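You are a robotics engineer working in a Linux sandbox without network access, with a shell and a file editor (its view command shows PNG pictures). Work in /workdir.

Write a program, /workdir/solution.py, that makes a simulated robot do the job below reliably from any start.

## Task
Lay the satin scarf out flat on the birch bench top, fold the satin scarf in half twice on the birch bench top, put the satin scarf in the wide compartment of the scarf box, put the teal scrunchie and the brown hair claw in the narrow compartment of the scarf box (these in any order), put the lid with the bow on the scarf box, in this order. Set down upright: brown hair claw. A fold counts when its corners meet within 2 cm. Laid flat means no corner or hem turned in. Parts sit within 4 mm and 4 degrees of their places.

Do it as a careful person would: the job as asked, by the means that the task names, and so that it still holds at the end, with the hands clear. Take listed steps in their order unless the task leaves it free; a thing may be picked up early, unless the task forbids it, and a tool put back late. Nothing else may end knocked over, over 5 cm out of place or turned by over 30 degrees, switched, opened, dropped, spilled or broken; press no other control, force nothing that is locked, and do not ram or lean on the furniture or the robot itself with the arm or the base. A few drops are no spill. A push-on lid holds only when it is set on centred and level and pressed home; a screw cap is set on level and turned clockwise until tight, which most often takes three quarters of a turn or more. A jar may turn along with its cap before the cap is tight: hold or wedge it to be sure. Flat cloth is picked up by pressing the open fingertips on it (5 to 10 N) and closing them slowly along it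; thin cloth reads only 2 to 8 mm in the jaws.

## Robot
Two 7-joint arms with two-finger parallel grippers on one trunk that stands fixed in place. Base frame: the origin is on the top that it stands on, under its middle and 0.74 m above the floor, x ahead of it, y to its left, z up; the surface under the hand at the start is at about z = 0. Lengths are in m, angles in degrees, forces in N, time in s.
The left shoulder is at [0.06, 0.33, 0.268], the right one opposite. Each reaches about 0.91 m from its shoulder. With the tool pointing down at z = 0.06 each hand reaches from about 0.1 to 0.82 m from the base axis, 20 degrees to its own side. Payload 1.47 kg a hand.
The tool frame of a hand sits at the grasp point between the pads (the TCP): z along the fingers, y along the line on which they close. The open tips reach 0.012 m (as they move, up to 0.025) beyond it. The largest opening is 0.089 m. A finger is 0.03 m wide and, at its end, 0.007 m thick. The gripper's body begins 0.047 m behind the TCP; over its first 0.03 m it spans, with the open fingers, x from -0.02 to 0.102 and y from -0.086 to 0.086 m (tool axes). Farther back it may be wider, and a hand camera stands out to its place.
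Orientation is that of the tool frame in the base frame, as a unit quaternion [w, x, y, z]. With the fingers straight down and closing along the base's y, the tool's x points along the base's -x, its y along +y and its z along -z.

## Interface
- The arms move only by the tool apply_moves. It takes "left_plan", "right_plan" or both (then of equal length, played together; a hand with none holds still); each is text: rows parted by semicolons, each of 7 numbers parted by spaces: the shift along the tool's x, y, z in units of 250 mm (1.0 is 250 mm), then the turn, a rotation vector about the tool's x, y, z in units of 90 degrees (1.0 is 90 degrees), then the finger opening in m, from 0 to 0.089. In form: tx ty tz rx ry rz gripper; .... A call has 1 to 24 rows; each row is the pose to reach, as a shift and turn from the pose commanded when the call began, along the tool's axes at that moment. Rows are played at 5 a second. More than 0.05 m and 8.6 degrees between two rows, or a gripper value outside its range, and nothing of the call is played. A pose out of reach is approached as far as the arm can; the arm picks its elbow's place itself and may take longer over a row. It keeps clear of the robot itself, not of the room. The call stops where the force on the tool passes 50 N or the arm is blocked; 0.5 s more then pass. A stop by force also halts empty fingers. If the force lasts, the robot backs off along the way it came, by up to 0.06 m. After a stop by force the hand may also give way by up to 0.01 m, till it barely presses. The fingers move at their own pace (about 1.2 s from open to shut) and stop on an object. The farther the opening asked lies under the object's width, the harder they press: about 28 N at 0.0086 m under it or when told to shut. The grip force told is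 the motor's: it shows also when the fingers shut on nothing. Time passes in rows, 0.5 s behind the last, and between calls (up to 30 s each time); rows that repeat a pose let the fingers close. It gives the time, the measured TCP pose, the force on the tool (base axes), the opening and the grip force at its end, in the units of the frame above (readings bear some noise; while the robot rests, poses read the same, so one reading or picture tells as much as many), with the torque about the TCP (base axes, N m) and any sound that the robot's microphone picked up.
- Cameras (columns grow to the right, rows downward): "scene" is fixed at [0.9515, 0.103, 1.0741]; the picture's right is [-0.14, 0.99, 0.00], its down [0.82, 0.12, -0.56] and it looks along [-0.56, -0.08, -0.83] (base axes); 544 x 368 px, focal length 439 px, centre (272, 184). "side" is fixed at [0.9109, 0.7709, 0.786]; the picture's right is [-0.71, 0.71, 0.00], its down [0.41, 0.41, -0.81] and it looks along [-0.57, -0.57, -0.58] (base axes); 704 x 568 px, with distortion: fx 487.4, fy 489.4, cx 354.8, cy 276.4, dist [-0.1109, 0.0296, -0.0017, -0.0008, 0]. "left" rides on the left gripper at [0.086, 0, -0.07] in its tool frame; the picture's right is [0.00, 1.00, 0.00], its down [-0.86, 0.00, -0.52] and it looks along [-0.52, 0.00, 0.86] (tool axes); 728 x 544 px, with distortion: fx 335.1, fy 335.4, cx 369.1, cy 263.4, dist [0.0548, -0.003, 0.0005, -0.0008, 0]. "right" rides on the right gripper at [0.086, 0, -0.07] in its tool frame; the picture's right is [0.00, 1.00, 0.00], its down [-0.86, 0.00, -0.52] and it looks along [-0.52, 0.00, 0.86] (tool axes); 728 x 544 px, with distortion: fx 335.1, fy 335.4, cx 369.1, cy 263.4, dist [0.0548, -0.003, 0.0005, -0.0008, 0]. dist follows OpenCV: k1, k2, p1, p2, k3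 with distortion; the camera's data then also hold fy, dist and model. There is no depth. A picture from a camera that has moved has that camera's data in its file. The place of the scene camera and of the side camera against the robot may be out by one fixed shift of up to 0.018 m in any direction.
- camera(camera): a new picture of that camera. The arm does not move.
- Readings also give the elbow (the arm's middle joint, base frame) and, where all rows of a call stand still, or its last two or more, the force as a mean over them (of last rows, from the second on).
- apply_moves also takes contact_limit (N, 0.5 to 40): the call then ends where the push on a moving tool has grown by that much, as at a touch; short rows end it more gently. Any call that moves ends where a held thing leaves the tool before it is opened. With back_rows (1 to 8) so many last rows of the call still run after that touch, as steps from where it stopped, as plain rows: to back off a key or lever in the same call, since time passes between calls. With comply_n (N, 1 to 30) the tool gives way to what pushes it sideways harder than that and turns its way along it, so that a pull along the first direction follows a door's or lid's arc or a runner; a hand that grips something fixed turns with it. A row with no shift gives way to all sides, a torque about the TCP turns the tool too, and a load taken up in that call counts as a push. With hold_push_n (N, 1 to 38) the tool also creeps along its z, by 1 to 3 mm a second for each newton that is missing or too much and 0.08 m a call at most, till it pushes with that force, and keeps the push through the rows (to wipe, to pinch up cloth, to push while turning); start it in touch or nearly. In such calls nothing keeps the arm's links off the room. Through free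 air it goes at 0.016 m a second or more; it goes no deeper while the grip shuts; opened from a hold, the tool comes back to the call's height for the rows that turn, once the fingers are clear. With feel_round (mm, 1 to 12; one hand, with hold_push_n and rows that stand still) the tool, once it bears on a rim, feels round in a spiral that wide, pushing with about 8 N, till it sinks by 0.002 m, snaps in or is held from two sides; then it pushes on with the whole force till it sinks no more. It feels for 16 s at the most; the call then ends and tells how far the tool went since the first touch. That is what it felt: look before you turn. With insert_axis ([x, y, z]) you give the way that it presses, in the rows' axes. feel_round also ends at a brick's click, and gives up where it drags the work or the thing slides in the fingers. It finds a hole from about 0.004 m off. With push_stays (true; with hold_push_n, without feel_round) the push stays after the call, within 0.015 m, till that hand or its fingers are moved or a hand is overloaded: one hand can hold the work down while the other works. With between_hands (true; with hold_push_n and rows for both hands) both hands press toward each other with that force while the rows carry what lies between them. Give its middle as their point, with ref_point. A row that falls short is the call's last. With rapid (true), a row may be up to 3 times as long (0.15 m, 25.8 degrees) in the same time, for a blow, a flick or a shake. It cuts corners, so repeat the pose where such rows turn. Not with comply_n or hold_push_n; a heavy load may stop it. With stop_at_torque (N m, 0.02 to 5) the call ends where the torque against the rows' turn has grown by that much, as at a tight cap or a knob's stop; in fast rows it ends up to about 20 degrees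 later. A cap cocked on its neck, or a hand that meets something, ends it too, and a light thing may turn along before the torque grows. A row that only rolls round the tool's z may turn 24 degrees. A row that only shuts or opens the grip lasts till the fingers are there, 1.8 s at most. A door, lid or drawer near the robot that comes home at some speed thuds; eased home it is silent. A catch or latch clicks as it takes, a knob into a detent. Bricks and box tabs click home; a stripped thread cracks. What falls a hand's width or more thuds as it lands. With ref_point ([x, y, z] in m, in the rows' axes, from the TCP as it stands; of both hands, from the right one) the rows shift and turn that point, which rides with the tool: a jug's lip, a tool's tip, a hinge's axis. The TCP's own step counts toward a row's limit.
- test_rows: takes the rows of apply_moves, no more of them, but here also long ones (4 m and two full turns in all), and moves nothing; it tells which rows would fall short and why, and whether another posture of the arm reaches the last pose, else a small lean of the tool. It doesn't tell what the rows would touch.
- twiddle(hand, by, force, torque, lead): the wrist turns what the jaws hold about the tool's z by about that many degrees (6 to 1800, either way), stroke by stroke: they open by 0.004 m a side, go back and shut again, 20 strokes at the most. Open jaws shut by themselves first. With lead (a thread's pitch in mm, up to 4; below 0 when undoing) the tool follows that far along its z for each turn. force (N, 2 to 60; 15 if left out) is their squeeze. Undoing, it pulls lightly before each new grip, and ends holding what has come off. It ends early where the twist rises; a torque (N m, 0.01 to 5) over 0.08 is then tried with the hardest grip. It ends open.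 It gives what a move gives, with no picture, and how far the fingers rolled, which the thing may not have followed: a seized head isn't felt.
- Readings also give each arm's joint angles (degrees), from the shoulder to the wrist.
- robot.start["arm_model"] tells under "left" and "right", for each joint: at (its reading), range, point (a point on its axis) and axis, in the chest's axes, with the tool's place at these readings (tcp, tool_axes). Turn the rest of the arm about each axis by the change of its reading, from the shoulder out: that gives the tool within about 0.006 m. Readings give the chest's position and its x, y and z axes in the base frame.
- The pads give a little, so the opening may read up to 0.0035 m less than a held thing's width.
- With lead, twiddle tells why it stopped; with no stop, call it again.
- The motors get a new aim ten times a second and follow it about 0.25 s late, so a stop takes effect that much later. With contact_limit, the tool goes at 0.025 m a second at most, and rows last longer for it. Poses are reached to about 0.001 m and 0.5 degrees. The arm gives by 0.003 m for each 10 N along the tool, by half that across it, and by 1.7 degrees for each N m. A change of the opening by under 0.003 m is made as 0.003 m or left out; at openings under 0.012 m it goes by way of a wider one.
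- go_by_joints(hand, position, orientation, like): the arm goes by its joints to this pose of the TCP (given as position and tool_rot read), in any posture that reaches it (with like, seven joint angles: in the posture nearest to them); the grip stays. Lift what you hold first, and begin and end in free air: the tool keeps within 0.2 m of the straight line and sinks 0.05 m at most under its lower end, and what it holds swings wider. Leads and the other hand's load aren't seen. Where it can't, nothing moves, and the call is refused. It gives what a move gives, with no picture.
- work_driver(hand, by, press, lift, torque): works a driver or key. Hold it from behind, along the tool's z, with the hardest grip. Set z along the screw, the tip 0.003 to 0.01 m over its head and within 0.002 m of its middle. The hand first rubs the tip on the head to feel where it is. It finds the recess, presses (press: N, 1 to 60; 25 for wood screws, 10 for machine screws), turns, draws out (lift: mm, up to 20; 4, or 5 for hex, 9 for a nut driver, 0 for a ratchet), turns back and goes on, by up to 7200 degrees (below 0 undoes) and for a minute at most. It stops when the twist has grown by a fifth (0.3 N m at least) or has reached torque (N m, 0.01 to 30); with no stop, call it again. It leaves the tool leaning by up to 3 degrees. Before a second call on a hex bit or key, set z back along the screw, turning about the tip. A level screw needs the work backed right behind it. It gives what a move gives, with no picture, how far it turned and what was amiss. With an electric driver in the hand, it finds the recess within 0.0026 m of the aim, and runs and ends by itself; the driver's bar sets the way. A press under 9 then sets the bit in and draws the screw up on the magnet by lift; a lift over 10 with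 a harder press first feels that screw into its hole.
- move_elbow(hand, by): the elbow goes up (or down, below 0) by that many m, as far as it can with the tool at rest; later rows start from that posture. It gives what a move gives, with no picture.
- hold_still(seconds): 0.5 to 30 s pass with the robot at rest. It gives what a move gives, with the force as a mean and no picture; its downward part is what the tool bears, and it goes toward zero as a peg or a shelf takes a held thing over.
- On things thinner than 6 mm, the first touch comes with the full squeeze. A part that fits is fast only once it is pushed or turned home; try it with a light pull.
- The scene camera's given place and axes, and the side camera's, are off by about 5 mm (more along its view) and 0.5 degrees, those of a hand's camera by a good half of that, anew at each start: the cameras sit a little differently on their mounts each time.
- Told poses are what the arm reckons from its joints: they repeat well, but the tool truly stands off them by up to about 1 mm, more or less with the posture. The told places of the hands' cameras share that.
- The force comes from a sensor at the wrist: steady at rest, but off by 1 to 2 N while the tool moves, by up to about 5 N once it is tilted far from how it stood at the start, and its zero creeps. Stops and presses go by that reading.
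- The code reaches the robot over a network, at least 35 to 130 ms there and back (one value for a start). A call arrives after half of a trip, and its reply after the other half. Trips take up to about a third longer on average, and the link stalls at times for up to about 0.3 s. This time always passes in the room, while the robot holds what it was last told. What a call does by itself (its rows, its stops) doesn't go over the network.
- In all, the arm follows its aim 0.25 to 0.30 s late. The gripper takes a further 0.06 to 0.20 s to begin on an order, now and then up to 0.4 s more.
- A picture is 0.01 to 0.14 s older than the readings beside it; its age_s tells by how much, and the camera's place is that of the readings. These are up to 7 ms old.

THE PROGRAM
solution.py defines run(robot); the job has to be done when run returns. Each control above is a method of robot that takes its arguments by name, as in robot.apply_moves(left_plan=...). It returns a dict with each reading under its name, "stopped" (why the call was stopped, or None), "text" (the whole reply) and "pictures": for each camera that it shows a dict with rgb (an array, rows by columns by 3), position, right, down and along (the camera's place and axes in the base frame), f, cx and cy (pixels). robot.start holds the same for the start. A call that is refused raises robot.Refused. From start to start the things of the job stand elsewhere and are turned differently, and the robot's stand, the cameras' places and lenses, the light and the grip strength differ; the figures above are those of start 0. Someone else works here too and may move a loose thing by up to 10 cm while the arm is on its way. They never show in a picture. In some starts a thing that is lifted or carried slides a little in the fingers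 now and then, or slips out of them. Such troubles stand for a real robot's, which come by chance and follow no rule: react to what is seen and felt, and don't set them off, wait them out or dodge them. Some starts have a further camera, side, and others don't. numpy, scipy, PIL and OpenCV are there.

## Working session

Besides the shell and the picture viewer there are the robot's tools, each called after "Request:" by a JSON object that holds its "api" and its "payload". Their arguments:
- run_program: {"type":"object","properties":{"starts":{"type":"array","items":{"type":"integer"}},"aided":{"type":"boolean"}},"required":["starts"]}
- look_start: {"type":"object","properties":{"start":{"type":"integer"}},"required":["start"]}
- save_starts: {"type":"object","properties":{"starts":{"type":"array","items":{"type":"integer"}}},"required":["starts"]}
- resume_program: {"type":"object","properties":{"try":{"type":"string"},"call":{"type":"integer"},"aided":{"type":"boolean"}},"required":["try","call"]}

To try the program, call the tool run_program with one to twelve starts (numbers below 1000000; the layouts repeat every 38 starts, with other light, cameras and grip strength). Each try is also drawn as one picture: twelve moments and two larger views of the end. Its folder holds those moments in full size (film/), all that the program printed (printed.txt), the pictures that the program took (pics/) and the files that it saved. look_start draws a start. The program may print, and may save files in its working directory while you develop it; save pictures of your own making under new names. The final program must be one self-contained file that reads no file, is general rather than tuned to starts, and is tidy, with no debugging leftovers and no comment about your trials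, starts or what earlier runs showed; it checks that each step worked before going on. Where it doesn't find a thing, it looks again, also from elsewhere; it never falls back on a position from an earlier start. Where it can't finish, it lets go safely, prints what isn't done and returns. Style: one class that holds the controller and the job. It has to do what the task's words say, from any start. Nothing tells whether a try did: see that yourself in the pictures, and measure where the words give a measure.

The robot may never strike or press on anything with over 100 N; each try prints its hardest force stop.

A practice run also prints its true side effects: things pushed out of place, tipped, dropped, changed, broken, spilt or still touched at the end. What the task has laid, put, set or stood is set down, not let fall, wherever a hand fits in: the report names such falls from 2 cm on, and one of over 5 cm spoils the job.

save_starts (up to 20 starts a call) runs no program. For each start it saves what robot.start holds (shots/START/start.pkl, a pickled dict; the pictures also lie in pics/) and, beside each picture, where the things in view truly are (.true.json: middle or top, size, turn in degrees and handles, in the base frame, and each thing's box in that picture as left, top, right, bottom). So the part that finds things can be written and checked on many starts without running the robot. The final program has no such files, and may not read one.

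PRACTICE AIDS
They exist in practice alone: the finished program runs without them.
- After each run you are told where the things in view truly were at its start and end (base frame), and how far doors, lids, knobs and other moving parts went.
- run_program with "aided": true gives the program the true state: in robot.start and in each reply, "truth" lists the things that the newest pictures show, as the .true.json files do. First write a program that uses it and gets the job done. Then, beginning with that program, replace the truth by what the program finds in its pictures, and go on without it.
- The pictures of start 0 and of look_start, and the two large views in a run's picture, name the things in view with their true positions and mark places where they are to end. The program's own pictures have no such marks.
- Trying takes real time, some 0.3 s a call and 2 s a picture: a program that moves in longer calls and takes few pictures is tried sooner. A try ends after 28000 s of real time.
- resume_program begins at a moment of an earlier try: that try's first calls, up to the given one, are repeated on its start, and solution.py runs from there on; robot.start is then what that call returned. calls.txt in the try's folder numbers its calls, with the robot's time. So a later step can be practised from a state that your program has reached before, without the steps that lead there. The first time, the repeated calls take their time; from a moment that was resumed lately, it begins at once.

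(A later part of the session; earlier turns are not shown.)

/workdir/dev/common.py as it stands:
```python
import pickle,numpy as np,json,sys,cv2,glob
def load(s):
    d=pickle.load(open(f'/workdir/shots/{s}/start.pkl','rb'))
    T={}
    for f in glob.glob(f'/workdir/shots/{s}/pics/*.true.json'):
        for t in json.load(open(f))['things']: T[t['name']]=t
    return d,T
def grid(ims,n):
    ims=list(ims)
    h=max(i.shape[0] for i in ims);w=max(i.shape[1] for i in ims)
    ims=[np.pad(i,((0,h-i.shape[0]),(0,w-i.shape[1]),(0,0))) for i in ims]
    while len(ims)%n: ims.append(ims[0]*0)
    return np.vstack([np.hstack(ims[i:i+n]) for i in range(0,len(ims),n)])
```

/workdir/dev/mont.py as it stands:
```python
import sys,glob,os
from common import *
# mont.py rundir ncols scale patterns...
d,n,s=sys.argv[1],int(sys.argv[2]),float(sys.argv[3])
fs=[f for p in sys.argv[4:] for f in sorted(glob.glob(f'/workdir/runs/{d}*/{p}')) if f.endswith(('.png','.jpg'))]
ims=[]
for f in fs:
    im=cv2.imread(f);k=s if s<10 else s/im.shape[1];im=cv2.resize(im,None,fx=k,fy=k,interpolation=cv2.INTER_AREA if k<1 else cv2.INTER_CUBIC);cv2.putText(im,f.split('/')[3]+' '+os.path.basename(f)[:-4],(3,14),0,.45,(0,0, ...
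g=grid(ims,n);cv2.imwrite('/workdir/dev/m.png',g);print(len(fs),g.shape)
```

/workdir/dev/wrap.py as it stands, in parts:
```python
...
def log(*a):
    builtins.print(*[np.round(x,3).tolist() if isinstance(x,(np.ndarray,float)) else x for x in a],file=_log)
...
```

Request:
{"api": "run_program", "payload": {"starts": [3,10,18,19,27,28,32,35,15,9,11,6], "aided": true}}

```text
start 3: the program ran to its end; ended at 154 s after 87 calls; force stops 0; side effects: scarf on the floor; picture: runs/007_start3/film.png
truly, at the start (base frame, m): satin scarf middle [0.363, -0.017, 0.021], its own corners [[0.391, -0.078, 0.0], [0.435, 0.042, 0.0], [0.256, 0.061, 0.001], [0.25, -0.114, 0.0]], 29% lying open; birch bench top top [0.238, -0.03, 0.0], turned 90.0 degrees; wide compartment of the scarf box top [0.46, 0.335, 0.004], turned 90.0 degrees; teal scrunchie middle [0.241, 0.27, 0.014], its own corners [[0.251, 0.296, 0.015], [0.213, 0.275, 0.013], [0.24, 0.241, 0.013], [0.269, 0.277, 0.014]], 71% lying open; narrow compartment of the scarf box top [0.603, 0.335, 0.004], turned 90.0 degrees; brown hair claw middle [0.18, 0.212, 0.019], turned -129.0 degrees; scarf box middle [0.497, 0.335, 0.021], turned 90.0 degrees; scarf box lid middle [0.477, -0.421, 0.021], turned -85.0 degrees; small dish middle [0.21, 0.241, 0.005], turned -137.0 degrees
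truly, at the end (base frame, m): satin scarf middle [0.764, 0.12, -0.727], its own corners [[0.831, -0.017, -0.739], [1.004, 0.138, -0.74], [0.704, 0.105, -0.739], [0.591, 0.111, -0.738]], 54% lying open; birch bench top top [0.238, -0.03, 0.0], turned 90.0 degrees; wide compartment of the scarf box top [0.46, 0.335, 0.004], turned 90.0 degrees; teal scrunchie middle [0.241, 0.27, 0.014], its own corners [[0.251, 0.296, 0.015], [0.213, 0.275, 0.013], [0.24, 0.241, 0.013], [0.269, 0.277, 0.014]], 71% lying open; narrow compartment of the scarf box top [0.603, 0.335, 0.004], turned 90.0 degrees; brown hair claw middle [0.18, 0.212, 0.019], turned -129.0 degrees; scarf box middle [0.497, 0.335, 0.021], turned 90.0 degrees; scarf box lid middle [0.48, -0.6, 0.021], turned -90.0 degrees; red scrunchie middle [0.24, -0.464, 0.014], its own corners [[0.263, -0.48, 0.014], [0.26, -0.444, 0.013], [0.216, -0.446, 0.013], [0.217, -0.48, 0.014]], 71% lying open; pink hair claw middle [0.24, -0.546, 0.019], turned 90.0 degrees; order tray middle [0.195, -0.505, 0.006], turned 90.0 degrees; ribbon reel middle [0.15, -0.464, 0.015], turned 90.0 degrees; hair pin tin middle [0.15, -0.546, 0.014], turned 90.0 degrees; small dish middle [0.21, 0.241, 0.005], turned -137.0 degrees
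crash

start 10: the program ran to its end; ended at 122 s after 65 calls; force stops 0; side effects: scarf on the floor; picture: runs/007_start10/film.png
truly, at the start (base frame, m): satin scarf middle [0.338, -0.074, 0.018], its own corners [[0.413, -0.152, 0.0], [0.434, 0.006, 0.001], [0.229, -0.042, 0.0], [0.281, -0.208, 0.0]], 36% lying open; birch bench top top [0.238, -0.03, 0.0], turned 90.0 degrees; wide compartment of the scarf box top [0.454, 0.218, 0.004], turned 91.0 degrees; teal scrunchie middle [0.253, 0.177, 0.014], its own corners [[0.28, 0.173, 0.015], [0.252, 0.206, 0.013], [0.225, 0.172, 0.013], [0.266, 0.151, 0.014]], 70% lying open; narrow compartment of the scarf box top [0.597, 0.22, 0.004], turned 91.0 degrees; brown hair claw middle [0.183, 0.225, 0.019], turned 153.0 degrees; scarf box middle [0.491, 0.218, 0.021], turned 91.0 degrees; scarf box lid middle [0.478, -0.446, 0.021], turned -84.0 degrees; red scrunchie middle [0.24, -0.464, 0.014], its own corners [[0.263, -0.48, 0.014], [0.26, -0.444, 0.013], [0.216, -0.446, 0.013], [0.217, -0.48, 0.014]], 71% lying open; pink hair claw middle [0.24, -0.546, 0.019], turned 90.0 degrees; order tray middle [0.195, -0.505, 0.006], turned 90.0 degrees
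truly, at the end (base frame, m): satin scarf middle [0.655, 0.071, -0.731], its own corners [[0.523, 0.172, -0.739], [0.61, 0.062, -0.706], [0.669, -0.108, -0.74], [0.819, 0.196, -0.74]], 48% lying open; birch bench top top [0.238, -0.03, 0.0], turned 90.0 degrees; wide compartment of the scarf box top [0.454, 0.218, 0.004], turned 91.0 degrees; teal scrunchie middle [0.253, 0.177, 0.014], its own corners [[0.28, 0.173, 0.015], [0.252, 0.206, 0.013], [0.225, 0.172, 0.013], [0.266, 0.151, 0.014]], 70% lying open; narrow compartment of the scarf box top [0.597, 0.22, 0.004], turned 91.0 degrees; brown hair claw middle [0.183, 0.225, 0.019], turned 153.0 degrees; scarf box middle [0.491, 0.218, 0.021], turned 91.0 degrees; scarf box lid middle [0.48, -0.601, 0.021], turned -90.0 degrees; red scrunchie middle [0.24, -0.464, 0.014], its own corners [[0.263, -0.48, 0.014], [0.26, -0.444, 0.013], [0.216, -0.446, 0.013], [0.217, -0.48, 0.014]], 71% lying open; pink hair claw middle [0.24, -0.546, 0.019], turned 90.0 degrees; order tray middle [0.195, -0.505, 0.006], turned 90.0 degrees; ribbon reel middle [0.15, -0.464, 0.015], turned 90.0 degrees; hair pin tin middle [0.15, -0.546, 0.014], turned 90.0 degrees; small dish middle [0.218, 0.201, 0.005], turned 145.0 degrees
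crash

start 18: the program ran to its end; ended at 121 s after 65 calls; force stops 0; side effects: scarf on the floor; picture: runs/007_start18/film.png
truly, at the start (base frame, m): satin scarf middle [0.357, 0.028, 0.021], its own corners [[0.419, -0.055, 0.0], [0.436, 0.082, 0.0], [0.275, 0.072, 0.0], [0.185, -0.021, 0.004]], 27% lying open; birch bench top top [0.238, -0.03, 0.0], turned 90.0 degrees; wide compartment of the scarf box top [0.512, 0.232, 0.004], turned -94.0 degrees; teal scrunchie middle [0.208, 0.261, 0.014], its own corners [[0.186, 0.278, 0.015], [0.195, 0.235, 0.013], [0.235, 0.252, 0.013], [0.209, 0.29, 0.014]], 72% lying open; narrow compartment of the scarf box top [0.368, 0.242, 0.004], turned -94.0 degrees; brown hair claw middle [0.246, 0.186, 0.019], turned -56.0 degrees; scarf box middle [0.475, 0.235, 0.021], turned -94.0 degrees; scarf box lid middle [0.47, -0.458, 0.021], turned -158.0 degrees; small dish middle [0.227, 0.223, 0.005], turned -64.0 degrees
truly, at the end (base frame, m): satin scarf middle [0.626, 0.041, -0.732], its own corners [[0.58, -0.19, -0.74], [0.672, 0.111, -0.733], [0.627, 0.223, -0.74], [0.672, -0.043, -0.74]], 47% lying open; birch bench top top [0.238, -0.03, 0.0], turned 90.0 degrees; wide compartment of the scarf box top [0.512, 0.232, 0.004], turned -94.0 degrees; teal scrunchie middle [0.208, 0.261, 0.014], its own corners [[0.186, 0.278, 0.015], [0.195, 0.235, 0.013], [0.235, 0.252, 0.013], [0.209, 0.29, 0.014]], 72% lying open; narrow compartment of the scarf box top [0.368, 0.242, 0.004], turned -94.0 degrees; brown hair claw middle [0.246, 0.186, 0.019], turned -56.0 degrees; scarf box middle [0.475, 0.235, 0.021], turned -94.0 degrees; scarf box lid middle [0.479, -0.599, 0.021], turned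 -90.0 degrees; red scrunchie middle [0.24, -0.464, 0.014], its own corners [[0.263, -0.48, 0.014], [0.26, -0.444, 0.013], [0.216, -0.446, 0.013], [0.217, -0.48, 0.014]], 71% lying open; pink hair claw middle [0.24, -0.546, 0.019], turned 90.0 degrees; order tray middle [0.195, -0.505, 0.006], turned 90.0 degrees; ribbon reel middle [0.15, -0.464, 0.015], turned 90.0 degrees; hair pin tin middle [0.15, -0.546, 0.014], turned 90.0 degrees; small dish middle [0.227, 0.223, 0.005], turned -64.0 degrees
crash

start 19: the program ran to its end; ended at 172 s after 100 calls; force stops 0; side effects: scarf on the floor; picture: runs/007_start19/film.png
truly, at the start (base frame, m): satin scarf middle [0.321, -0.002, 0.017], its own corners [[0.407, -0.091, 0.002], [0.422, 0.046, 0.0], [0.202, 0.047, 0.0], [0.212, -0.162, 0.0]], 44% lying open; birch bench top top [0.238, -0.03, 0.0], turned 90.0 degrees; wide compartment of the scarf box top [0.525, 0.305, 0.004], turned -178.0 degrees; teal scrunchie middle [0.203, 0.326, 0.014], its own corners [[0.184, 0.346, 0.015], [0.185, 0.302, 0.013], [0.228, 0.312, 0.013], [0.208, 0.354, 0.014]], 73% lying open; narrow compartment of the scarf box top [0.52, 0.449, 0.004], turned -178.0 degrees; brown hair claw middle [0.228, 0.245, 0.019], turned -65.0 degrees; scarf box middle [0.524, 0.342, 0.021], turned -178.0 degrees; scarf box lid middle [0.482, -0.437, 0.021], turned -169.0 degrees; small dish middle [0.215, 0.285, 0.005], turned -73.0 degrees
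truly, at the end (base frame, m): satin scarf middle [0.652, 0.156, -0.728], its own corners [[0.58, -0.01, -0.739], [0.636, 0.211, -0.739], [0.802, 0.338, -0.734], [0.685, 0.153, -0.738]], 42% lying open; birch bench top top [0.238, -0.03, 0.0], turned 90.0 degrees; wide compartment of the scarf box top [0.525, 0.305, 0.004], turned -178.0 degrees; teal scrunchie middle [0.203, 0.326, 0.014], its own corners [[0.184, 0.346, 0.015], [0.185, 0.302, 0.013], [0.228, 0.312, 0.013], [0.208, 0.354, 0.014]], 73% lying open; narrow compartment of the scarf box top [0.52, 0.449, 0.004], turned -178.0 degrees; brown hair claw middle [0.228, 0.245, 0.019], turned -65.0 degrees; scarf box middle [0.524, 0.342, 0.021], turned -178.0 degrees; scarf box lid middle [0.479, -0.599, 0.021], turned -90.0 degrees; red scrunchie middle [0.24, -0.464, 0.014], its own corners [[0.263, -0.48, 0.014], [0.26, -0.444, 0.013], [0.216, -0.446, 0.013], [0.217, -0.48, 0.014]], 71% lying open; pink hair claw middle [0.24, -0.546, 0.019], turned 90.0 degrees; order tray middle [0.195, -0.505, 0.006], turned 90.0 degrees; ribbon reel middle [0.15, -0.464, 0.015], turned 90.0 degrees; hair pin tin middle [0.15, -0.546, 0.014], turned 90.0 degrees; small dish middle [0.215, 0.285, 0.005], turned -73.0 degrees
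crash

start 27: the program ran to its end; ended at 188 s after 94 calls; force stops 0; side effects: none; picture: runs/007_start27/film.png
truly, at the start (base frame, m): satin scarf middle [0.367, -0.106, 0.017], its own corners [[0.437, -0.137, 0.0], [0.477, -0.033, 0.0], [0.238, -0.069, 0.0], [0.257, -0.214, 0.0]], 40% lying open; birch bench top top [0.238, -0.03, 0.0], turned 90.0 degrees; wide compartment of the scarf box top [0.435, 0.28, 0.004], turned 98.0 degrees; teal scrunchie middle [0.198, 0.23, 0.014], its own corners [[0.201, 0.202, 0.015], [0.226, 0.238, 0.013], [0.186, 0.255, 0.013], [0.177, 0.21, 0.014]], 72% lying open; narrow compartment of the scarf box top [0.577, 0.299, 0.004], turned 98.0 degrees; brown hair claw middle [0.226, 0.309, 0.019], turned 78.0 degrees; scarf box middle [0.472, 0.285, 0.021], turned 98.0 degrees; scarf box lid middle [0.476, -0.423, 0.021], turned -16.0 degrees; small dish middle [0.212, 0.27, 0.005], turned 70.0 degrees
truly, at the end (base frame, m): satin scarf middle [0.422, -0.111, 0.001], its own corners [[0.583, -0.296, 0.0], [0.609, 0.053, 0.0], [0.261, 0.068, 0.0], [0.233, -0.265, 0.003]], 98% lying open; birch bench top top [0.238, -0.03, 0.0], turned 90.0 degrees; wide compartment of the scarf box top [0.435, 0.28, 0.004], turned 98.0 degrees; teal scrunchie middle [0.198, 0.23, 0.014], its own corners [[0.201, 0.202, 0.015], [0.226, 0.238, 0.013], [0.186, 0.255, 0.013], [0.177, 0.21, 0.014]], 72% lying open; narrow compartment of the scarf box top [0.577, 0.299, 0.004], turned 98.0 degrees; brown hair claw middle [0.226, 0.309, 0.019], turned 78.0 degrees; scarf box middle [0.472, 0.285, 0.021], turned 98.0 degrees; scarf box lid middle [0.479, -0.601, 0.021], turned -90.0 degrees; red scrunchie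 middle [0.24, -0.464, 0.014], its own corners [[0.263, -0.48, 0.014], [0.26, -0.444, 0.013], [0.216, -0.446, 0.013], [0.217, -0.48, 0.014]], 71% lying open; small dish middle [0.212, 0.27, 0.005], turned 70.0 degrees; ribbon reel middle [0.15, -0.464, 0.015], turned 90.0 degrees; order tray middle [0.195, -0.505, 0.006], turned 90.0 degrees; pink hair claw middle [0.24, -0.546, 0.019], turned 90.0 degrees; hair pin tin middle [0.15, -0.546, 0.014], turned 90.0 degrees
crash

start 28: the program ran to its end; ended at 156 s after 90 calls; force stops 0; side effects: scarf on the floor; picture: runs/007_start28/film.png
truly, at the start (base frame, m): satin scarf middle [0.391, 0.024, 0.02], its own corners [[0.419, -0.065, 0.0], [0.495, 0.056, 0.001], [0.32, 0.15, 0.003], [0.21, -0.007, 0.0]], 31% lying open; birch bench top top [0.238, -0.03, 0.0], turned 90.0 degrees; wide compartment of the scarf box top [0.443, 0.262, 0.004], turned 82.0 degrees; teal scrunchie middle [0.239, 0.146, 0.014], its own corners [[0.262, 0.13, 0.015], [0.25, 0.172, 0.013], [0.211, 0.153, 0.013], [0.24, 0.117, 0.014]], 73% lying open; narrow compartment of the scarf box top [0.585, 0.242, 0.004], turned 82.0 degrees; brown hair claw middle [0.196, 0.218, 0.019], turned 129.0 degrees; scarf box middle [0.48, 0.257, 0.021], turned 82.0 degrees; scarf box lid middle [0.469, -0.45, 0.021], turned -175.0 degrees; red scrunchie middle [0.24, -0.464, 0.014], its own corners [[0.263, -0.48, 0.014], [0.26, -0.444, 0.013], [0.216, -0.446, 0.013], [0.217, -0.48, 0.014]], 71% lying open; pink hair claw middle [0.24, -0.546, 0.019], turned 90.0 degrees; order tray middle [0.195, -0.505, 0.006], turned 90.0 degrees; ribbon reel middle [0.15, -0.464, 0.015], turned 90.0 degrees; hair pin tin middle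 [0.15, -0.546, 0.014], turned 90.0 degrees; small dish middle [0.217, 0.182, 0.005], turned 121.0 degrees
truly, at the end (base frame, m): satin scarf middle [0.739, 0.03, -0.735], its own corners [[0.492, 0.06, -0.74], [0.817, 0.184, -0.737], [0.979, 0.03, -0.74], [0.73, -0.201, -0.74]], 84% lying open; birch bench top top [0.238, -0.03, 0.0], turned 90.0 degrees; wide compartment of the scarf box top [0.443, 0.262, 0.004], turned 82.0 degrees; teal scrunchie middle [0.239, 0.146, 0.014], its own corners [[0.262, 0.13, 0.015], [0.25, 0.172, 0.013], [0.211, 0.153, 0.013], [0.24, 0.117, 0.014]], 73% lying open; narrow compartment of the scarf box top [0.585, 0.242, 0.004], turned 82.0 degrees; brown hair claw middle [0.196, 0.218, 0.019], turned 129.0 degrees; scarf box middle [0.48, 0.257, 0.021], turned 82.0 degrees; scarf box lid middle [0.48, -0.6, 0.021], turned -90.0 degrees; red scrunchie middle [0.24, -0.464, 0.014], its own corners [[0.263, -0.48, 0.014], [0.26, -0.444, 0.013], [0.216, -0.446, 0.013], [0.217, -0.48, 0.014]], 71% lying open; pink hair claw middle [0.24, -0.546, 0.019], turned 90.0 degrees; order tray middle [0.195, -0.505, 0.006], turned 90.0 degrees; ribbon reel middle [0.15, -0.464, 0.015], turned 90.0 degrees; hair pin tin middle [0.15, -0.546, 0.014], turned 90.0 degrees; small dish middle [0.217, 0.182, 0.005], turned 121.0 degrees
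crash

start 32: the program ran to its end; ended at 190 s after 99 calls; force stops 0; side effects: none; picture: runs/007_start32/film.png
truly, at the start (base frame, m): satin scarf middle [0.397, 0.012, 0.021], its own corners [[0.437, -0.054, 0.0], [0.471, 0.065, 0.0], [0.323, 0.058, 0.0], [0.255, -0.093, 0.0]], 30% lying open; birch bench top top [0.238, -0.03, 0.0], turned 90.0 degrees; wide compartment of the scarf box top [0.451, 0.233, 0.004], turned 91.0 degrees; teal scrunchie middle [0.236, 0.232, 0.014], its own corners [[0.236, 0.204, 0.015], [0.264, 0.238, 0.013], [0.227, 0.259, 0.013], [0.213, 0.215, 0.014]], 72% lying open; narrow compartment of the scarf box top [0.595, 0.235, 0.004], turned 91.0 degrees; brown hair claw middle [0.272, 0.308, 0.019], turned 72.0 degrees; scarf box middle [0.488, 0.234, 0.021], turned 91.0 degrees; scarf box lid middle [0.48, -0.419, 0.021], turned -30.0 degrees; small dish middle [0.254, 0.27, 0.005], turned 64.0 degrees
truly, at the end (base frame, m): satin scarf middle [0.389, -0.123, 0.001], its own corners [[0.55, -0.298, 0.009], [0.549, 0.054, 0.001], [0.3, 0.049, 0.001], [0.31, -0.293, 0.002]], 82% lying open; birch bench top top [0.238, -0.03, 0.0], turned 90.0 degrees; wide compartment of the scarf box top [0.451, 0.233, 0.004], turned 91.0 degrees; teal scrunchie middle [0.236, 0.232, 0.014], its own corners [[0.236, 0.204, 0.015], [0.264, 0.238, 0.013], [0.227, 0.259, 0.013], [0.213, 0.215, 0.014]], 72% lying open; narrow compartment of the scarf box top [0.595, 0.235, 0.004], turned 91.0 degrees; brown hair claw middle [0.272, 0.308, 0.019], turned 72.0 degrees; scarf box middle [0.488, 0.234, 0.021], turned 91.0 degrees; scarf box lid middle [0.48, -0.6, 0.021], turned -90.0 degrees; red scrunchie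 middle [0.24, -0.464, 0.014], its own corners [[0.263, -0.48, 0.014], [0.26, -0.444, 0.013], [0.216, -0.446, 0.013], [0.217, -0.48, 0.014]], 71% lying open; ribbon reel middle [0.15, -0.464, 0.015], turned 90.0 degrees; small dish middle [0.254, 0.27, 0.005], turned 64.0 degrees; order tray middle [0.195, -0.505, 0.006], turned 90.0 degrees; pink hair claw middle [0.24, -0.546, 0.019], turned 90.0 degrees; hair pin tin middle [0.15, -0.546, 0.014], turned 90.0 degrees
crash

start 35: the program ran to its end; ended at 175 s after 88 calls; force stops 0; side effects: none; picture: runs/007_start35/film.png
truly, at the start (base frame, m): satin scarf middle [0.375, -0.026, 0.018], its own corners [[0.445, -0.121, 0.0], [0.43, 0.035, 0.0], [0.278, 0.025, 0.0], [0.301, -0.148, 0.0]], 38% lying open; birch bench top top [0.238, -0.03, 0.0], turned 90.0 degrees; wide compartment of the scarf box top [0.448, 0.266, 0.004], turned 96.0 degrees; teal scrunchie middle [0.227, 0.164, 0.014], its own corners [[0.244, 0.142, 0.015], [0.247, 0.186, 0.013], [0.204, 0.18, 0.013], [0.219, 0.136, 0.014]], 73% lying open; narrow compartment of the scarf box top [0.591, 0.282, 0.004], turned 96.0 degrees; brown hair claw middle [0.212, 0.247, 0.019], turned 109.0 degrees; scarf box middle [0.485, 0.27, 0.021], turned 96.0 degrees; scarf box lid middle [0.483, -0.401, 0.021], turned 0.0 degrees; small dish middle [0.22, 0.206, 0.005], turned 101.0 degrees
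truly, at the end (base frame, m): satin scarf middle [0.388, -0.113, 0.002], its own corners [[0.282, 0.069, 0.001], [0.304, -0.276, 0.004], [0.543, -0.297, 0.0], [0.563, 0.051, 0.002]], 85% lying open; birch bench top top [0.238, -0.03, 0.0], turned 90.0 degrees; wide compartment of the scarf box top [0.448, 0.266, 0.004], turned 96.0 degrees; teal scrunchie middle [0.227, 0.164, 0.014], its own corners [[0.244, 0.142, 0.015], [0.247, 0.186, 0.013], [0.204, 0.18, 0.013], [0.219, 0.136, 0.014]], 73% lying open; narrow compartment of the scarf box top [0.591, 0.282, 0.004], turned 96.0 degrees; brown hair claw middle [0.212, 0.247, 0.019], turned 109.0 degrees; scarf box middle [0.485, 0.27, 0.021], turned 96.0 degrees; scarf box lid middle [0.48, -0.6, 0.021], turned -90.0 degrees; small dish middle [0.22, 0.206, 0.005], turned 101.0 degrees; red scrunchie middle [0.24, -0.464, 0.014], its own corners [[0.263, -0.48, 0.014], [0.26, -0.444, 0.013], [0.216, -0.447, 0.013], [0.217, -0.48, 0.014]], 71% lying open; ribbon reel middle [0.15, -0.464, 0.015], turned 90.0 degrees; order tray middle [0.195, -0.505, 0.006], turned 90.0 degrees; pink hair claw middle [0.24, -0.546, 0.019], turned 90.0 degrees; hair pin tin middle [0.15, -0.546, 0.014], turned 90.0 degrees
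crash

start 15: the program ran to its end; ended at 197 s after 101 calls; force stops 0; side effects: none; picture: runs/007_start15/film.png
truly, at the start (base frame, m): satin scarf middle [0.432, -0.074, 0.019], its own corners [[0.488, -0.088, 0.0], [0.487, 0.016, 0.001], [0.311, -0.068, 0.0], [0.426, -0.213, 0.0]], 36% lying open; birch bench top top [0.238, -0.03, 0.0], turned 90.0 degrees; wide compartment of the scarf box top [0.446, 0.242, 0.004], turned 91.0 degrees; teal scrunchie middle [0.236, 0.225, 0.014], its own corners [[0.225, 0.251, 0.015], [0.211, 0.209, 0.013], [0.254, 0.203, 0.013], [0.251, 0.249, 0.014]], 73% lying open; narrow compartment of the scarf box top [0.59, 0.244, 0.004], turned 91.0 degrees; brown hair claw middle [0.229, 0.141, 0.019], turned -87.0 degrees; scarf box middle [0.483, 0.243, 0.021], turned 91.0 degrees; scarf box lid middle [0.469, -0.389, 0.021], turned 85.0 degrees; small dish middle [0.232, 0.183, 0.005], turned -95.0 degrees
truly, at the end (base frame, m): satin scarf middle [0.404, -0.134, 0.008], its own corners [[0.434, -0.111, 0.0], [0.593, -0.264, 0.011], [0.32, -0.068, 0.013], [0.247, 0.036, 0.0]], 52% lying open; birch bench top top [0.238, -0.03, 0.0], turned 90.0 degrees; wide compartment of the scarf box top [0.446, 0.242, 0.004], turned 91.0 degrees; teal scrunchie middle [0.236, 0.225, 0.014], its own corners [[0.225, 0.251, 0.015], [0.211, 0.209, 0.013], [0.254, 0.203, 0.013], [0.251, 0.249, 0.014]], 73% lying open; narrow compartment of the scarf box top [0.59, 0.244, 0.004], turned 91.0 degrees; brown hair claw middle [0.229, 0.141, 0.019], turned -87.0 degrees; scarf box middle [0.483, 0.243, 0.021], turned 91.0 degrees; scarf box lid middle [0.479, -0.599, 0.021], turned 90.0 degrees; red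 scrunchie middle [0.24, -0.464, 0.014], its own corners [[0.263, -0.48, 0.014], [0.26, -0.444, 0.013], [0.216, -0.447, 0.013], [0.217, -0.48, 0.014]], 71% lying open; small dish middle [0.232, 0.183, 0.005], turned -95.0 degrees; pink hair claw middle [0.24, -0.546, 0.019], turned 90.0 degrees
truly, parts that move: teal postal box right front ear turns from 90 (shut) to 0 (open) degrees: -0 at the start, -0 to -0 on the way, -0 at the end; teal postal box inner wall turns from 90 (shut) to 0 (open) degrees: 0 at the start, 0 to 0 on the way, 0 at the end; teal postal box front wall turns from 90 (shut) to 0 (open) degrees: -0 at the start, -0 to -0 on the way, -0 at the end
crash

start 9: the program ran to its end; ended at 116 s after 69 calls; force stops 0; side effects: none; picture: runs/007_start9/film.png
truly, at the start (base frame, m): satin scarf middle [0.381, -0.076, 0.019], its own corners [[0.419, -0.139, 0.0], [0.445, 0.002, 0.0], [0.285, 0.046, 0.004], [0.313, -0.186, 0.0]], 30% lying open; birch bench top top [0.238, -0.03, 0.0], turned 90.0 degrees; wide compartment of the scarf box top [0.443, 0.296, 0.004], turned 80.0 degrees; teal scrunchie middle [0.222, 0.204, 0.014], its own corners [[0.225, 0.176, 0.015], [0.25, 0.212, 0.013], [0.21, 0.23, 0.013], [0.201, 0.184, 0.014]], 71% lying open; narrow compartment of the scarf box top [0.585, 0.271, 0.004], turned 80.0 degrees; brown hair claw middle [0.251, 0.283, 0.019], turned 78.0 degrees; scarf box middle [0.48, 0.29, 0.021], turned 80.0 degrees; scarf box lid middle [0.488, -0.352, 0.021], turned 13.0 degrees; small dish middle [0.237, 0.244, 0.005], turned 70.0 degrees
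truly, at the end (base frame, m): satin scarf middle [0.49, -0.198, 0.007], its own corners [[0.579, -0.252, 0.007], [0.568, -0.224, 0.002], [0.436, -0.216, 0.012], [0.572, -0.29, 0.001]], 24% lying open; birch bench top top [0.238, -0.03, 0.0], turned 90.0 degrees; wide compartment of the scarf box top [0.443, 0.296, 0.004], turned 80.0 degrees; teal scrunchie middle [0.222, 0.204, 0.014], its own corners [[0.225, 0.176, 0.015], [0.25, 0.212, 0.013], [0.21, 0.23, 0.013], [0.201, 0.184, 0.014]], 71% lying open; narrow compartment of the scarf box top [0.585, 0.271, 0.004], turned 80.0 degrees; brown hair claw middle [0.251, 0.283, 0.019], turned 78.0 degrees; scarf box middle [0.48, 0.29, 0.021], turned 80.0 degrees; scarf box lid middle [0.479, -0.599, 0.021], turned 89.0 degrees; red scrunchie middle [0.24, -0.464, 0.014], its own corners [[0.263, -0.48, 0.014], [0.26, -0.444, 0.013], [0.216, -0.447, 0.013], [0.217, -0.48, 0.014]], 71% lying open; pink hair claw middle [0.24, -0.546, 0.019], turned 90.0 degrees; order tray middle [0.195, -0.505, 0.006], turned 90.0 degrees; ribbon reel middle [0.15, -0.464, 0.015], turned 90.0 degrees; hair pin tin middle [0.15, -0.546, 0.014], turned 90.0 degrees

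start 11: the program ran to its end; ended at 194 s after 95 calls; force stops 0; side effects: scarf on the floor; picture: runs/007_start11/film.png
truly, at the start (base frame, m): satin scarf middle [0.315, -0.034, 0.018], its own corners [[0.351, -0.116, 0.0], [0.41, 0.004, 0.0], [0.243, 0.04, 0.0], [0.183, -0.134, 0.0]], 32% lying open; birch bench top top [0.238, -0.03, 0.0], turned 90.0 degrees; wide compartment of the scarf box top [0.534, 0.393, 0.004], turned 6.0 degrees; teal scrunchie middle [0.275, 0.151, 0.014], its own corners [[0.287, 0.125, 0.015], [0.299, 0.167, 0.013], [0.256, 0.171, 0.013], [0.261, 0.125, 0.014]], 71% lying open; narrow compartment of the scarf box top [0.548, 0.25, 0.004], turned 6.0 degrees; brown hair claw middle [0.278, 0.235, 0.019], turned 96.0 degrees; scarf box middle [0.537, 0.356, 0.021], turned 6.0 degrees; scarf box lid middle [0.49, -0.434, 0.021], turned -12.0 degrees; small dish middle [0.276, 0.193, 0.005], turned 88.0 degrees
truly, at the end (base frame, m): satin scarf middle [0.701, 0.157, -0.732], its own corners [[0.61, -0.02, -0.735], [0.768, 0.023, -0.738], [0.884, 0.301, -0.721], [0.7, 0.308, -0.739]], 49% lying open; birch bench top top [0.238, -0.03, 0.0], turned 90.0 degrees; wide compartment of the scarf box top [0.534, 0.393, 0.004], turned 6.0 degrees; teal scrunchie middle [0.264, 0.175, 0.014], its own corners [[0.253, 0.149, 0.015], [0.292, 0.168, 0.013], [0.265, 0.203, 0.013], [0.235, 0.168, 0.014]], 69% lying open; narrow compartment of the scarf box top [0.548, 0.25, 0.004], turned 6.0 degrees; brown hair claw middle [0.276, 0.242, 0.019], turned 94.0 degrees; scarf box middle [0.537, 0.356, 0.021], turned 6.0 degrees; scarf box lid middle [0.48, -0.6, 0.021], turned -90.0 degrees; red scrunchie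 middle [0.24, -0.464, 0.014], its own corners [[0.263, -0.48, 0.014], [0.26, -0.444, 0.013], [0.216, -0.447, 0.013], [0.217, -0.48, 0.014]], 71% lying open; pink hair claw middle [0.24, -0.546, 0.019], turned 90.0 degrees; order tray middle [0.195, -0.505, 0.006], turned 90.0 degrees; ribbon reel middle [0.15, -0.464, 0.015], turned 90.0 degrees; hair pin tin middle [0.15, -0.546, 0.014], turned 90.0 degrees
crash

start 6: the program ran to its end; ended at 99 s after 57 calls; force stops 0; side effects: none; picture: runs/007_start6/film.png
truly, at the start (base frame, m): satin scarf middle [0.382, -0.043, 0.02], its own corners [[0.418, -0.114, 0.0], [0.442, 0.025, 0.0], [0.327, 0.11, 0.004], [0.228, -0.104, 0.0]], 32% lying open; birch bench top top [0.238, -0.03, 0.0], turned 90.0 degrees; wide compartment of the scarf box top [0.451, 0.248, 0.004], turned 94.0 degrees; teal scrunchie middle [0.216, 0.157, 0.014], its own corners [[0.22, 0.129, 0.015], [0.244, 0.166, 0.013], [0.203, 0.182, 0.013], [0.196, 0.136, 0.014]], 72% lying open; narrow compartment of the scarf box top [0.594, 0.257, 0.004], turned 94.0 degrees; brown hair claw middle [0.241, 0.237, 0.019], turned 81.0 degrees; scarf box middle [0.488, 0.251, 0.021], turned 94.0 degrees; scarf box lid middle [0.474, -0.387, 0.021], turned -174.0 degrees; small dish middle [0.229, 0.197, 0.005], turned 73.0 degrees
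truly, at the end (base frame, m): satin scarf middle [0.416, -0.029, 0.003], its own corners [[0.593, 0.056, 0.005], [0.241, 0.05, 0.003], [0.237, -0.006, 0.011], [0.587, -0.014, 0.002]], 47% lying open; birch bench top top [0.238, -0.03, 0.0], turned 90.0 degrees; wide compartment of the scarf box top [0.451, 0.248, 0.004], turned 94.0 degrees; teal scrunchie middle [0.216, 0.157, 0.014], its own corners [[0.22, 0.129, 0.015], [0.244, 0.166, 0.013], [0.203, 0.182, 0.013], [0.196, 0.136, 0.014]], 72% lying open; narrow compartment of the scarf box top [0.594, 0.257, 0.004], turned 94.0 degrees; brown hair claw middle [0.241, 0.237, 0.019], turned 81.0 degrees; scarf box middle [0.488, 0.251, 0.021], turned 94.0 degrees; scarf box lid middle [0.481, -0.6, 0.021], turned -90.0 degrees; red scrunchie middle [0.24, -0.464, 0.014], its own corners [[0.263, -0.48, 0.014], [0.26, -0.444, 0.013], [0.216, -0.446, 0.013], [0.217, -0.48, 0.014]], 71% lying open; pink hair claw middle [0.24, -0.546, 0.019], turned 90.0 degrees; order tray middle [0.195, -0.505, 0.006], turned 90.0 degrees; ribbon reel middle [0.15, -0.464, 0.015], turned 90.0 degrees; hair pin tin middle [0.15, -0.546, 0.014], turned 90.0 degrees
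```

```bash
cd /workdir; for d in runs/007*; do echo "== $d"; grep -E '^(TWO|TAUT|flat\?|FLAT|V[123]|ERR|FOLD held|TR|END|> lay_by_one)|left the tool|blocked|other arm|reach' $d/log.txt | sed -E 's/flat\? ([0-9.]+).*/\nA\1/; s/.*(#?[0-9]+) stopped in row ([0-9]+) \((.).*left the tool.*/LOST\3/; s/.*out of reach.*/REACH/; s/> lay_by_one/ONE/; s/TWO -1//; s/.(left|right)., //g' | tr '\n' ' ' | sed 's/  A/\n A/g; s/, /,/g'; echo; done; python3 dev/mont.py 007_start3 8 240 'p0*_scene.png'
```

```text
== runs/007_start10
 A0.36  (3.59,3,0.105) (0.4,0,0.042) TAUT 0.292
 A0.901  (0.0,2,0.003) (0.0,1,0.002) TAUT 0.309
 A0.822  (0.26,3,0.005) (0.74,0,0.008) LOSTr TAUT 0.316 ONE #47 REACH REACH REACH REACH REACH REACH END t=122 wall=474 
== runs/007_start11
 A0.337  (1.1,3,0.002) (0.28,0,0.058) TAUT 0.237
 A0.977  (0.52,0,0.003) (0.3,1,0.004) LOSTl ONE #33
 A0.43  (2.5,0,0.004) (7.36,1,0.087) TAUT 0.245
 A0.411  (0.94,3,0.003) (2.58,1,0.001) TAUT 0.33
 A0.736  (0.0,2,0.004) (2.08,1,0.005) TAUT 0.33 ONE #72 REACH REACH
 A0.228  (8.56,0,0.054) (2.78,2,0.005) LOSTr TAUT 0.227 ONE #89 REACH REACH END t=194 wall=823 
== runs/007_start15
 A0.353  (7.91,1,0.063) (0.57,3,0.002) TAUT 0.283
 A0.504  (6.36,0,0.074) (0.68,3,0.003) TAUT 0.321
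 A0.714  (2.24,3,0.038) (0.0,2,0.005) TAUT 0.211
 A0.747  (4.24,2,0.007) (0.67,1,0.006) TAUT 0.305 ONE #65
 A0.449  (0.0,3,0.007) (10.46,0,0.07) TAUT 0.325
 A0.748  (0.31,2,0.008) (0.91,1,0.004) LOSTl TAUT 0.327 ONE #95 END t=197 wall=820 
== runs/007_start18
 A0.275  (4.55,3,0.005) (0.49,0,0.045) TAUT 0.275
 A0.725  (1.44,0,0.044) (0.28,1,0.006) TAUT 0.299
 A0.882  (0.63,3,0.005) (0.0,2,0.007) LOSTr TAUT 0.297 ONE #43 REACH REACH END t=120 wall=455 
== runs/007_start19
 A0.443  (3.14,2,0.065) (0.61,3,0.007) TAUT 0.223
 A0.873  (0.0,1,0.004) (0.0,0,0.004) TAUT 0.33
 A0.843  (0.63,1,0.03) (0.07,0,0.057) TAUT 0.3
 A0.836  (0.02,2,0.001) (1.49,3,0.006) LOSTr TAUT 0.318 ONE #78 REACH REACH END t=172 wall=641 
== runs/007_start27
 A0.4  (3.61,1,0.006) (1.11,2,0.053) TAUT 0.257
 A0.905  (0.44,0,0.006) (0.14,3,0.004) ONE #33
 A0.291  (0.31,0,0.111) (1.99,3,0.042) TAUT 0.31
 A0.733  (0.22,1,0.002) (0.13,2,0.006) TAUT 0.294
 A0.804  (0.98,0,0.005) (0.02,3,0.007) ONE #75
 A0.48  (1.76,2,0.003) (0.7,3,0.003) TAUT 0.285 END t=188 wall=756 
== runs/007_start28
 A0.303  (0.03,2,0.002) (1.46,3,0.002) LOSTl TAUT 0.286
 A0.963  (0.03,1,0.003) (0.0,0,0.003) TAUT 0.281
 A0.79  (1.65,2,0.001) (1.77,3,0.003) TAUT 0.284
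 A0.828  (0.31,1,0.001) (1.78,0,0.002) TAUT 0.292 ONE #68 REACH REACH END t=156 wall=589 
== runs/007_start3
 A0.303  (2.97,3,0.001) (1.99,0,0.061) TAUT 0.268
 A0.856  (0.19,2,0.001) (0.21,1,0.001) TAUT 0.293
 A0.823  (0.75,3,0.001) (0.23,0,0.005) TAUT 0.311
 A0.991  (1.95,3,0.006) (0.54,0,0.001) LOSTr TAUT 0.311 ONE #65 REACH REACH END t=153 wall=571 
== runs/007_start32
 A0.305  (1.9,3,0.004) (4.49,0,0.068) TAUT 0.234
 A0.87  (0.16,2,0.0) (0.37,1,0.003) TAUT 0.293
 A0.824  (0.78,2,0.065) (0.85,1,0.052) TAUT 0.296
 A0.793  (6.8,3,0.055) (0.06,0,0.003) TAUT 0.245
 A0.843  (0.52,2,0.005) (0.52,1,0.006) TAUT 0.302
 A0.993  (0.5,2,0.004) (0.46,3,0.005) TAUT 0.302 END t=190 wall=782 
== runs/007_start35
 A0.384  (0.8,3,0.005) (0.37,0,0.047) TAUT 0.258
 A0.823  (0.0,2,0.007) (1.84,3,0.008) LOSTl ONE #29
 A0.307  (2.85,3,0.004) (0.26,1,0.003) TAUT 0.33
 A0.552  (1.31,0,0.005) (1.35,1,0.003) TAUT 0.305
 A0.886  (1.13,3,0.006) (0.0,2,0.008) TAUT 0.293
 A0.829  (2.4,0,0.005) (0.01,1,0.006) TAUT 0.305 END t=174 wall=728 
== runs/007_start6
 A0.324  (0.0,2,0.001) (2.44,3,0.002) TAUT 0.164
 A0.671  (0.5,1,0.004) (1.69,2,0.003) TAUT 0.29
 A0.997 FLAT t= 80.4 V1 ('F',0.0,0.032,0,15,0) FOLD held ['right'] [0.0021,0.0008] ERR1 [0.352,0.057,0.35,0.07,0.361,0.352] END t=99 wall=435 
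== runs/007_start9
 A0.299  (0.0,2,0.003) (4.34,3,0.067) TAUT 0.182
 A0.582  (0.0,1,0.002) (1.12,2,0.003) TAUT 0.313
 A0.978 FLAT t= 77.2 V1 ('F',0.008,0.032,0,30,0) FOLD held ['left'] [0.002,0.002] REACH ERR1 [0.352,0.061,0.351,0.049,0.353,0.359] V2 ('F',0.012,0.04,0,30,0,True) FOLD held ['right'] [0.0024] ERR2 [0.03,0.133,0.155,0.039,0.148,0.066] END t=116 wall=514 
19 (486, 1920, 3)
```

View /workdir/dev/m.png

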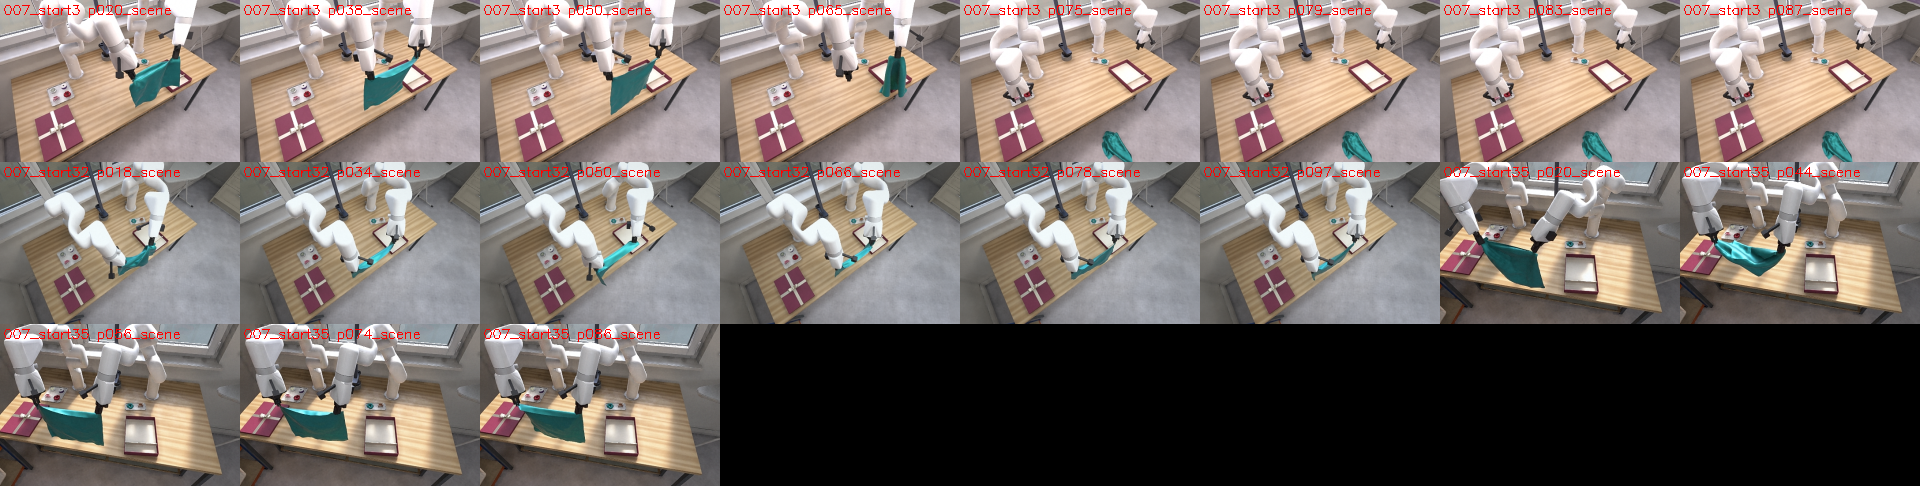

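```bash
cd /workdir && cat > dev/lg.sh <<'E'
#!/bin/bash
# lg.sh run from to
awk -v a=$2 -v b=$3 '/^    #/{n=substr($1,2)+0} n>=a&&n<=b' /workdir/runs/$1/log.txt | sed -E 's/ J\[[^]]*\]//g; s/, /,/g; s/ apply rows/ r/; s/ dt=[0-9.]+ w=[0-9]+//; s/^ +//' | cut -c1-${4:-200}
E
chmod +x dev/lg.sh; dev/lg.sh 007_start3 44 70; cd dev; python3 t2.py 6 '007_start3/p*.pkl' '007_start32/p*.pkl' '007_start28/p*.pkl' '007_start19/p*.pkl'
```

```text
#44 r 3  t=81 |l [0.504,0.138,0.029] F[-0.1,0.2,0.2] gap 0.0355/0.2 |r [0.526,-0.164,0.027] F[-0.2,-0.1,0.2] gap 0.0364/0.0
#45 r 7 {'hold_push_n': 7} t=83 |l [0.494,0.124,0.026] F[0.5,0.6,6.2] gap 0.0019/5.3 |r [0.515,-0.152,0.026] F[0.5,-0.7,6.1] gap 0.0016/23.7
#46 r 2  t=84 |l [0.492,0.124,0.033] F[-0.1,0.1,-0.1] gap 0.0019/5.6 |r [0.512,-0.152,0.034] F[-0.2,-0.1,0.2] gap 0.0016/28.4
< pinch ['left','right']
#47 r 15  t=88 |l [0.638,0.114,0.415] F[-0.1,0.0,0.2] gap 0.0019/5.1 |r [0.638,-0.156,0.416] F[-0.1,-0.2,0.0] gap 0.0016/27.9
#48 r 11 {'contact_limit': 2.5} t=90 |l [0.637,0.14,0.415] F[-0.1,-1.6,0.1] gap 0.0019/5.2 |r [0.638,-0.181,0.415] F[-0.2,1.3,0.0] gap 0.0016/28.4
! 48 stopped in row 11 (left hand): the force on the tool changed by as much as was asked; the commanded pose now lies on the row's line,as far along as the tool got
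#49 r 1  t=91 |l [0.637,0.138,0.415] F[-0.1,-0.7,0.2] gap 0.0019/5.4 |r [0.638,-0.18,0.415] F[-0.1,0.5,0.1] gap 0.0016/28.2
pic 50 scene [[0.665,-0.173,0.398],[0.657,-0.162,0.053],[0.617,0.174,0.076],[0.656,0.138,0.38]] 0.08 0.412
TAUT 0.311
#51 r 18  t=95 |l [0.277,0.133,0.034] F[-0.1,-1.0,0.0] gap 0.0019/4.9 |r [0.277,-0.182,0.034] F[0.0,0.9,0.2] gap 0.0016/27.9
> let_go #51
#52 r 9  t=98 |l [0.292,0.148,0.12] F[-0.2,0.1,-0.1] gap 0.036/0.0 |r [0.292,-0.197,0.119] F[-0.2,-0.1,0.1] gap 0.0355/0.1
> look_at_scarf #52
#53 r 5 {'rapid': True} t=100 |l [0.377,0.021,0.408] F[-0.2,0.1,0.1] gap 0.0876/0.1 |r [0.406,-0.489,0.195] F[0.0,-0.1,0.1] gap 0.0355/0.1
pic 54 left [[0.281,-0.195,0.009],[0.62,-0.127,0.001],[0.556,0.212,0.008],[0.214,0.141,0.0]] 0.98 0.009
#55 r 1 {'rapid': True} t=102 |l [0.375,0.051,0.467] F[0.0,0.2,0.2] gap 0.0876/0.0 |r [0.405,-0.49,0.196] F[-0.2,0.0,-0.1] gap 0.0355/0.1
pic 56 left [[0.281,-0.195,0.009],[0.62,-0.127,0.001],[0.556,0.212,0.008],[0.214,0.141,0.0]] 0.98 0.009
#57 r 8 {'rapid': True} t=105 |l [0.404,0.489,0.198] F[0.0,0.0,0.1] gap 0.0876/0.1 |r [0.357,0.008,0.466] F[-0.2,-0.2,0.3] gap 0.0883/0.1
pic 58 right [[0.281,-0.195,0.009],[0.62,-0.127,0.001],[0.556,0.212,0.008],[0.214,0.141,0.0]] 0.98 0.009
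flat? 0.991 [0.346,0.348,0.343,0.347] [0.495,0.483]
TWO -1 ('left',1.95,3,0.006) ('right',0.54,0,0.001)
> pinch #58
#59 r 6 {'rapid': True} t=108 |l [0.246,0.128,0.113] F[-0.3,0.0,0.0] gap 0.0355/0.1 |r [0.297,-0.167,0.11] F[0.0,-0.2,0.1] gap 0.036/0.1
#60 r 3  t=110 |l [0.244,0.129,0.029] F[-0.1,0.0,0.1] gap 0.0355/0.1 |r [0.297,-0.167,0.028] F[-0.2,-0.1,0.2] gap 0.036/0.0
#61 r 7 {'hold_push_n': 7} t=112 |l [0.26,0.119,0.026] F[-0.9,0.2,5.2] gap 0.0019/23.7 |r [0.307,-0.152,0.026] F[-0.6,-0.8,5.6] gap 0.0019/5.7
#62 r 2  t=114 |l [0.26,0.12,0.036] F[0.2,0.1,0.1] gap 0.0019/28.1 |r [0.306,-0.152,0.036] F[-0.1,0.0,0.1] gap 0.0019/5.3
< pinch ['left','right']
#63 r 19  t=118 |l [0.638,0.109,0.412] F[-0.2,0.0,0.2] gap 0.0019/27.7 |r [0.638,-0.158,0.413] F[-0.2,-0.2,-0.3] gap 0.0019/5.2
#64 r 12 {'contact_limit': 2.5} t=120 |l [0.637,0.134,0.412] F[-0.1,-0.2,0.0] gap 0.0019/27.9 |r [0.637,-0.182,0.413] F[-0.2,-0.1,0.1] gap 0.0/0.0
! 64 stopped in row 9 (right hand): the held thing left the tool; the commanded pose is now the measured one
pic 65 scene [[0.57,0.203,0.112],[0.614,0.17,0.0],[0.725,0.249,0.117],[0.641,0.13,0.371]] 0.14 0.401
TAUT 0.311
> lay_by_one #65
#66 r 1  t=122 |r [0.637,-0.182,0.413] F[-0.2,-0.1,0.1] gap 0.0881/0.1
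#67 r 3  t=124 |r [0.637,-0.243,0.482] F[-0.3,-0.3,0.1] gap 0.0881/0.1
#68 r 7 {'rapid': True} t=126 |r [0.404,-0.491,0.196] F[-0.3,-0.1,-0.3] gap 0.0881/0.1
#69 r 17  t=127 |l [0.642,0.132,0.413] F[-0.3,0.1,0.0] gap 0.0019/27.5
! 69 left hand out of reach,approached as far as the arm can: row 5 (row 5: the arm is stretched; short by 0.003 m and 6.0 degrees)
> let_go #69
#70 r 9  t=128 |l [0.644,0.135,0.411] F[-0.5,0.0,-0.1] gap 0.018/0.0
! 70 left hand out of reach,approached as far as the arm can: row 2 (row 2: the arm is stretched; short by 0.005 m and 0.0 degrees)
```

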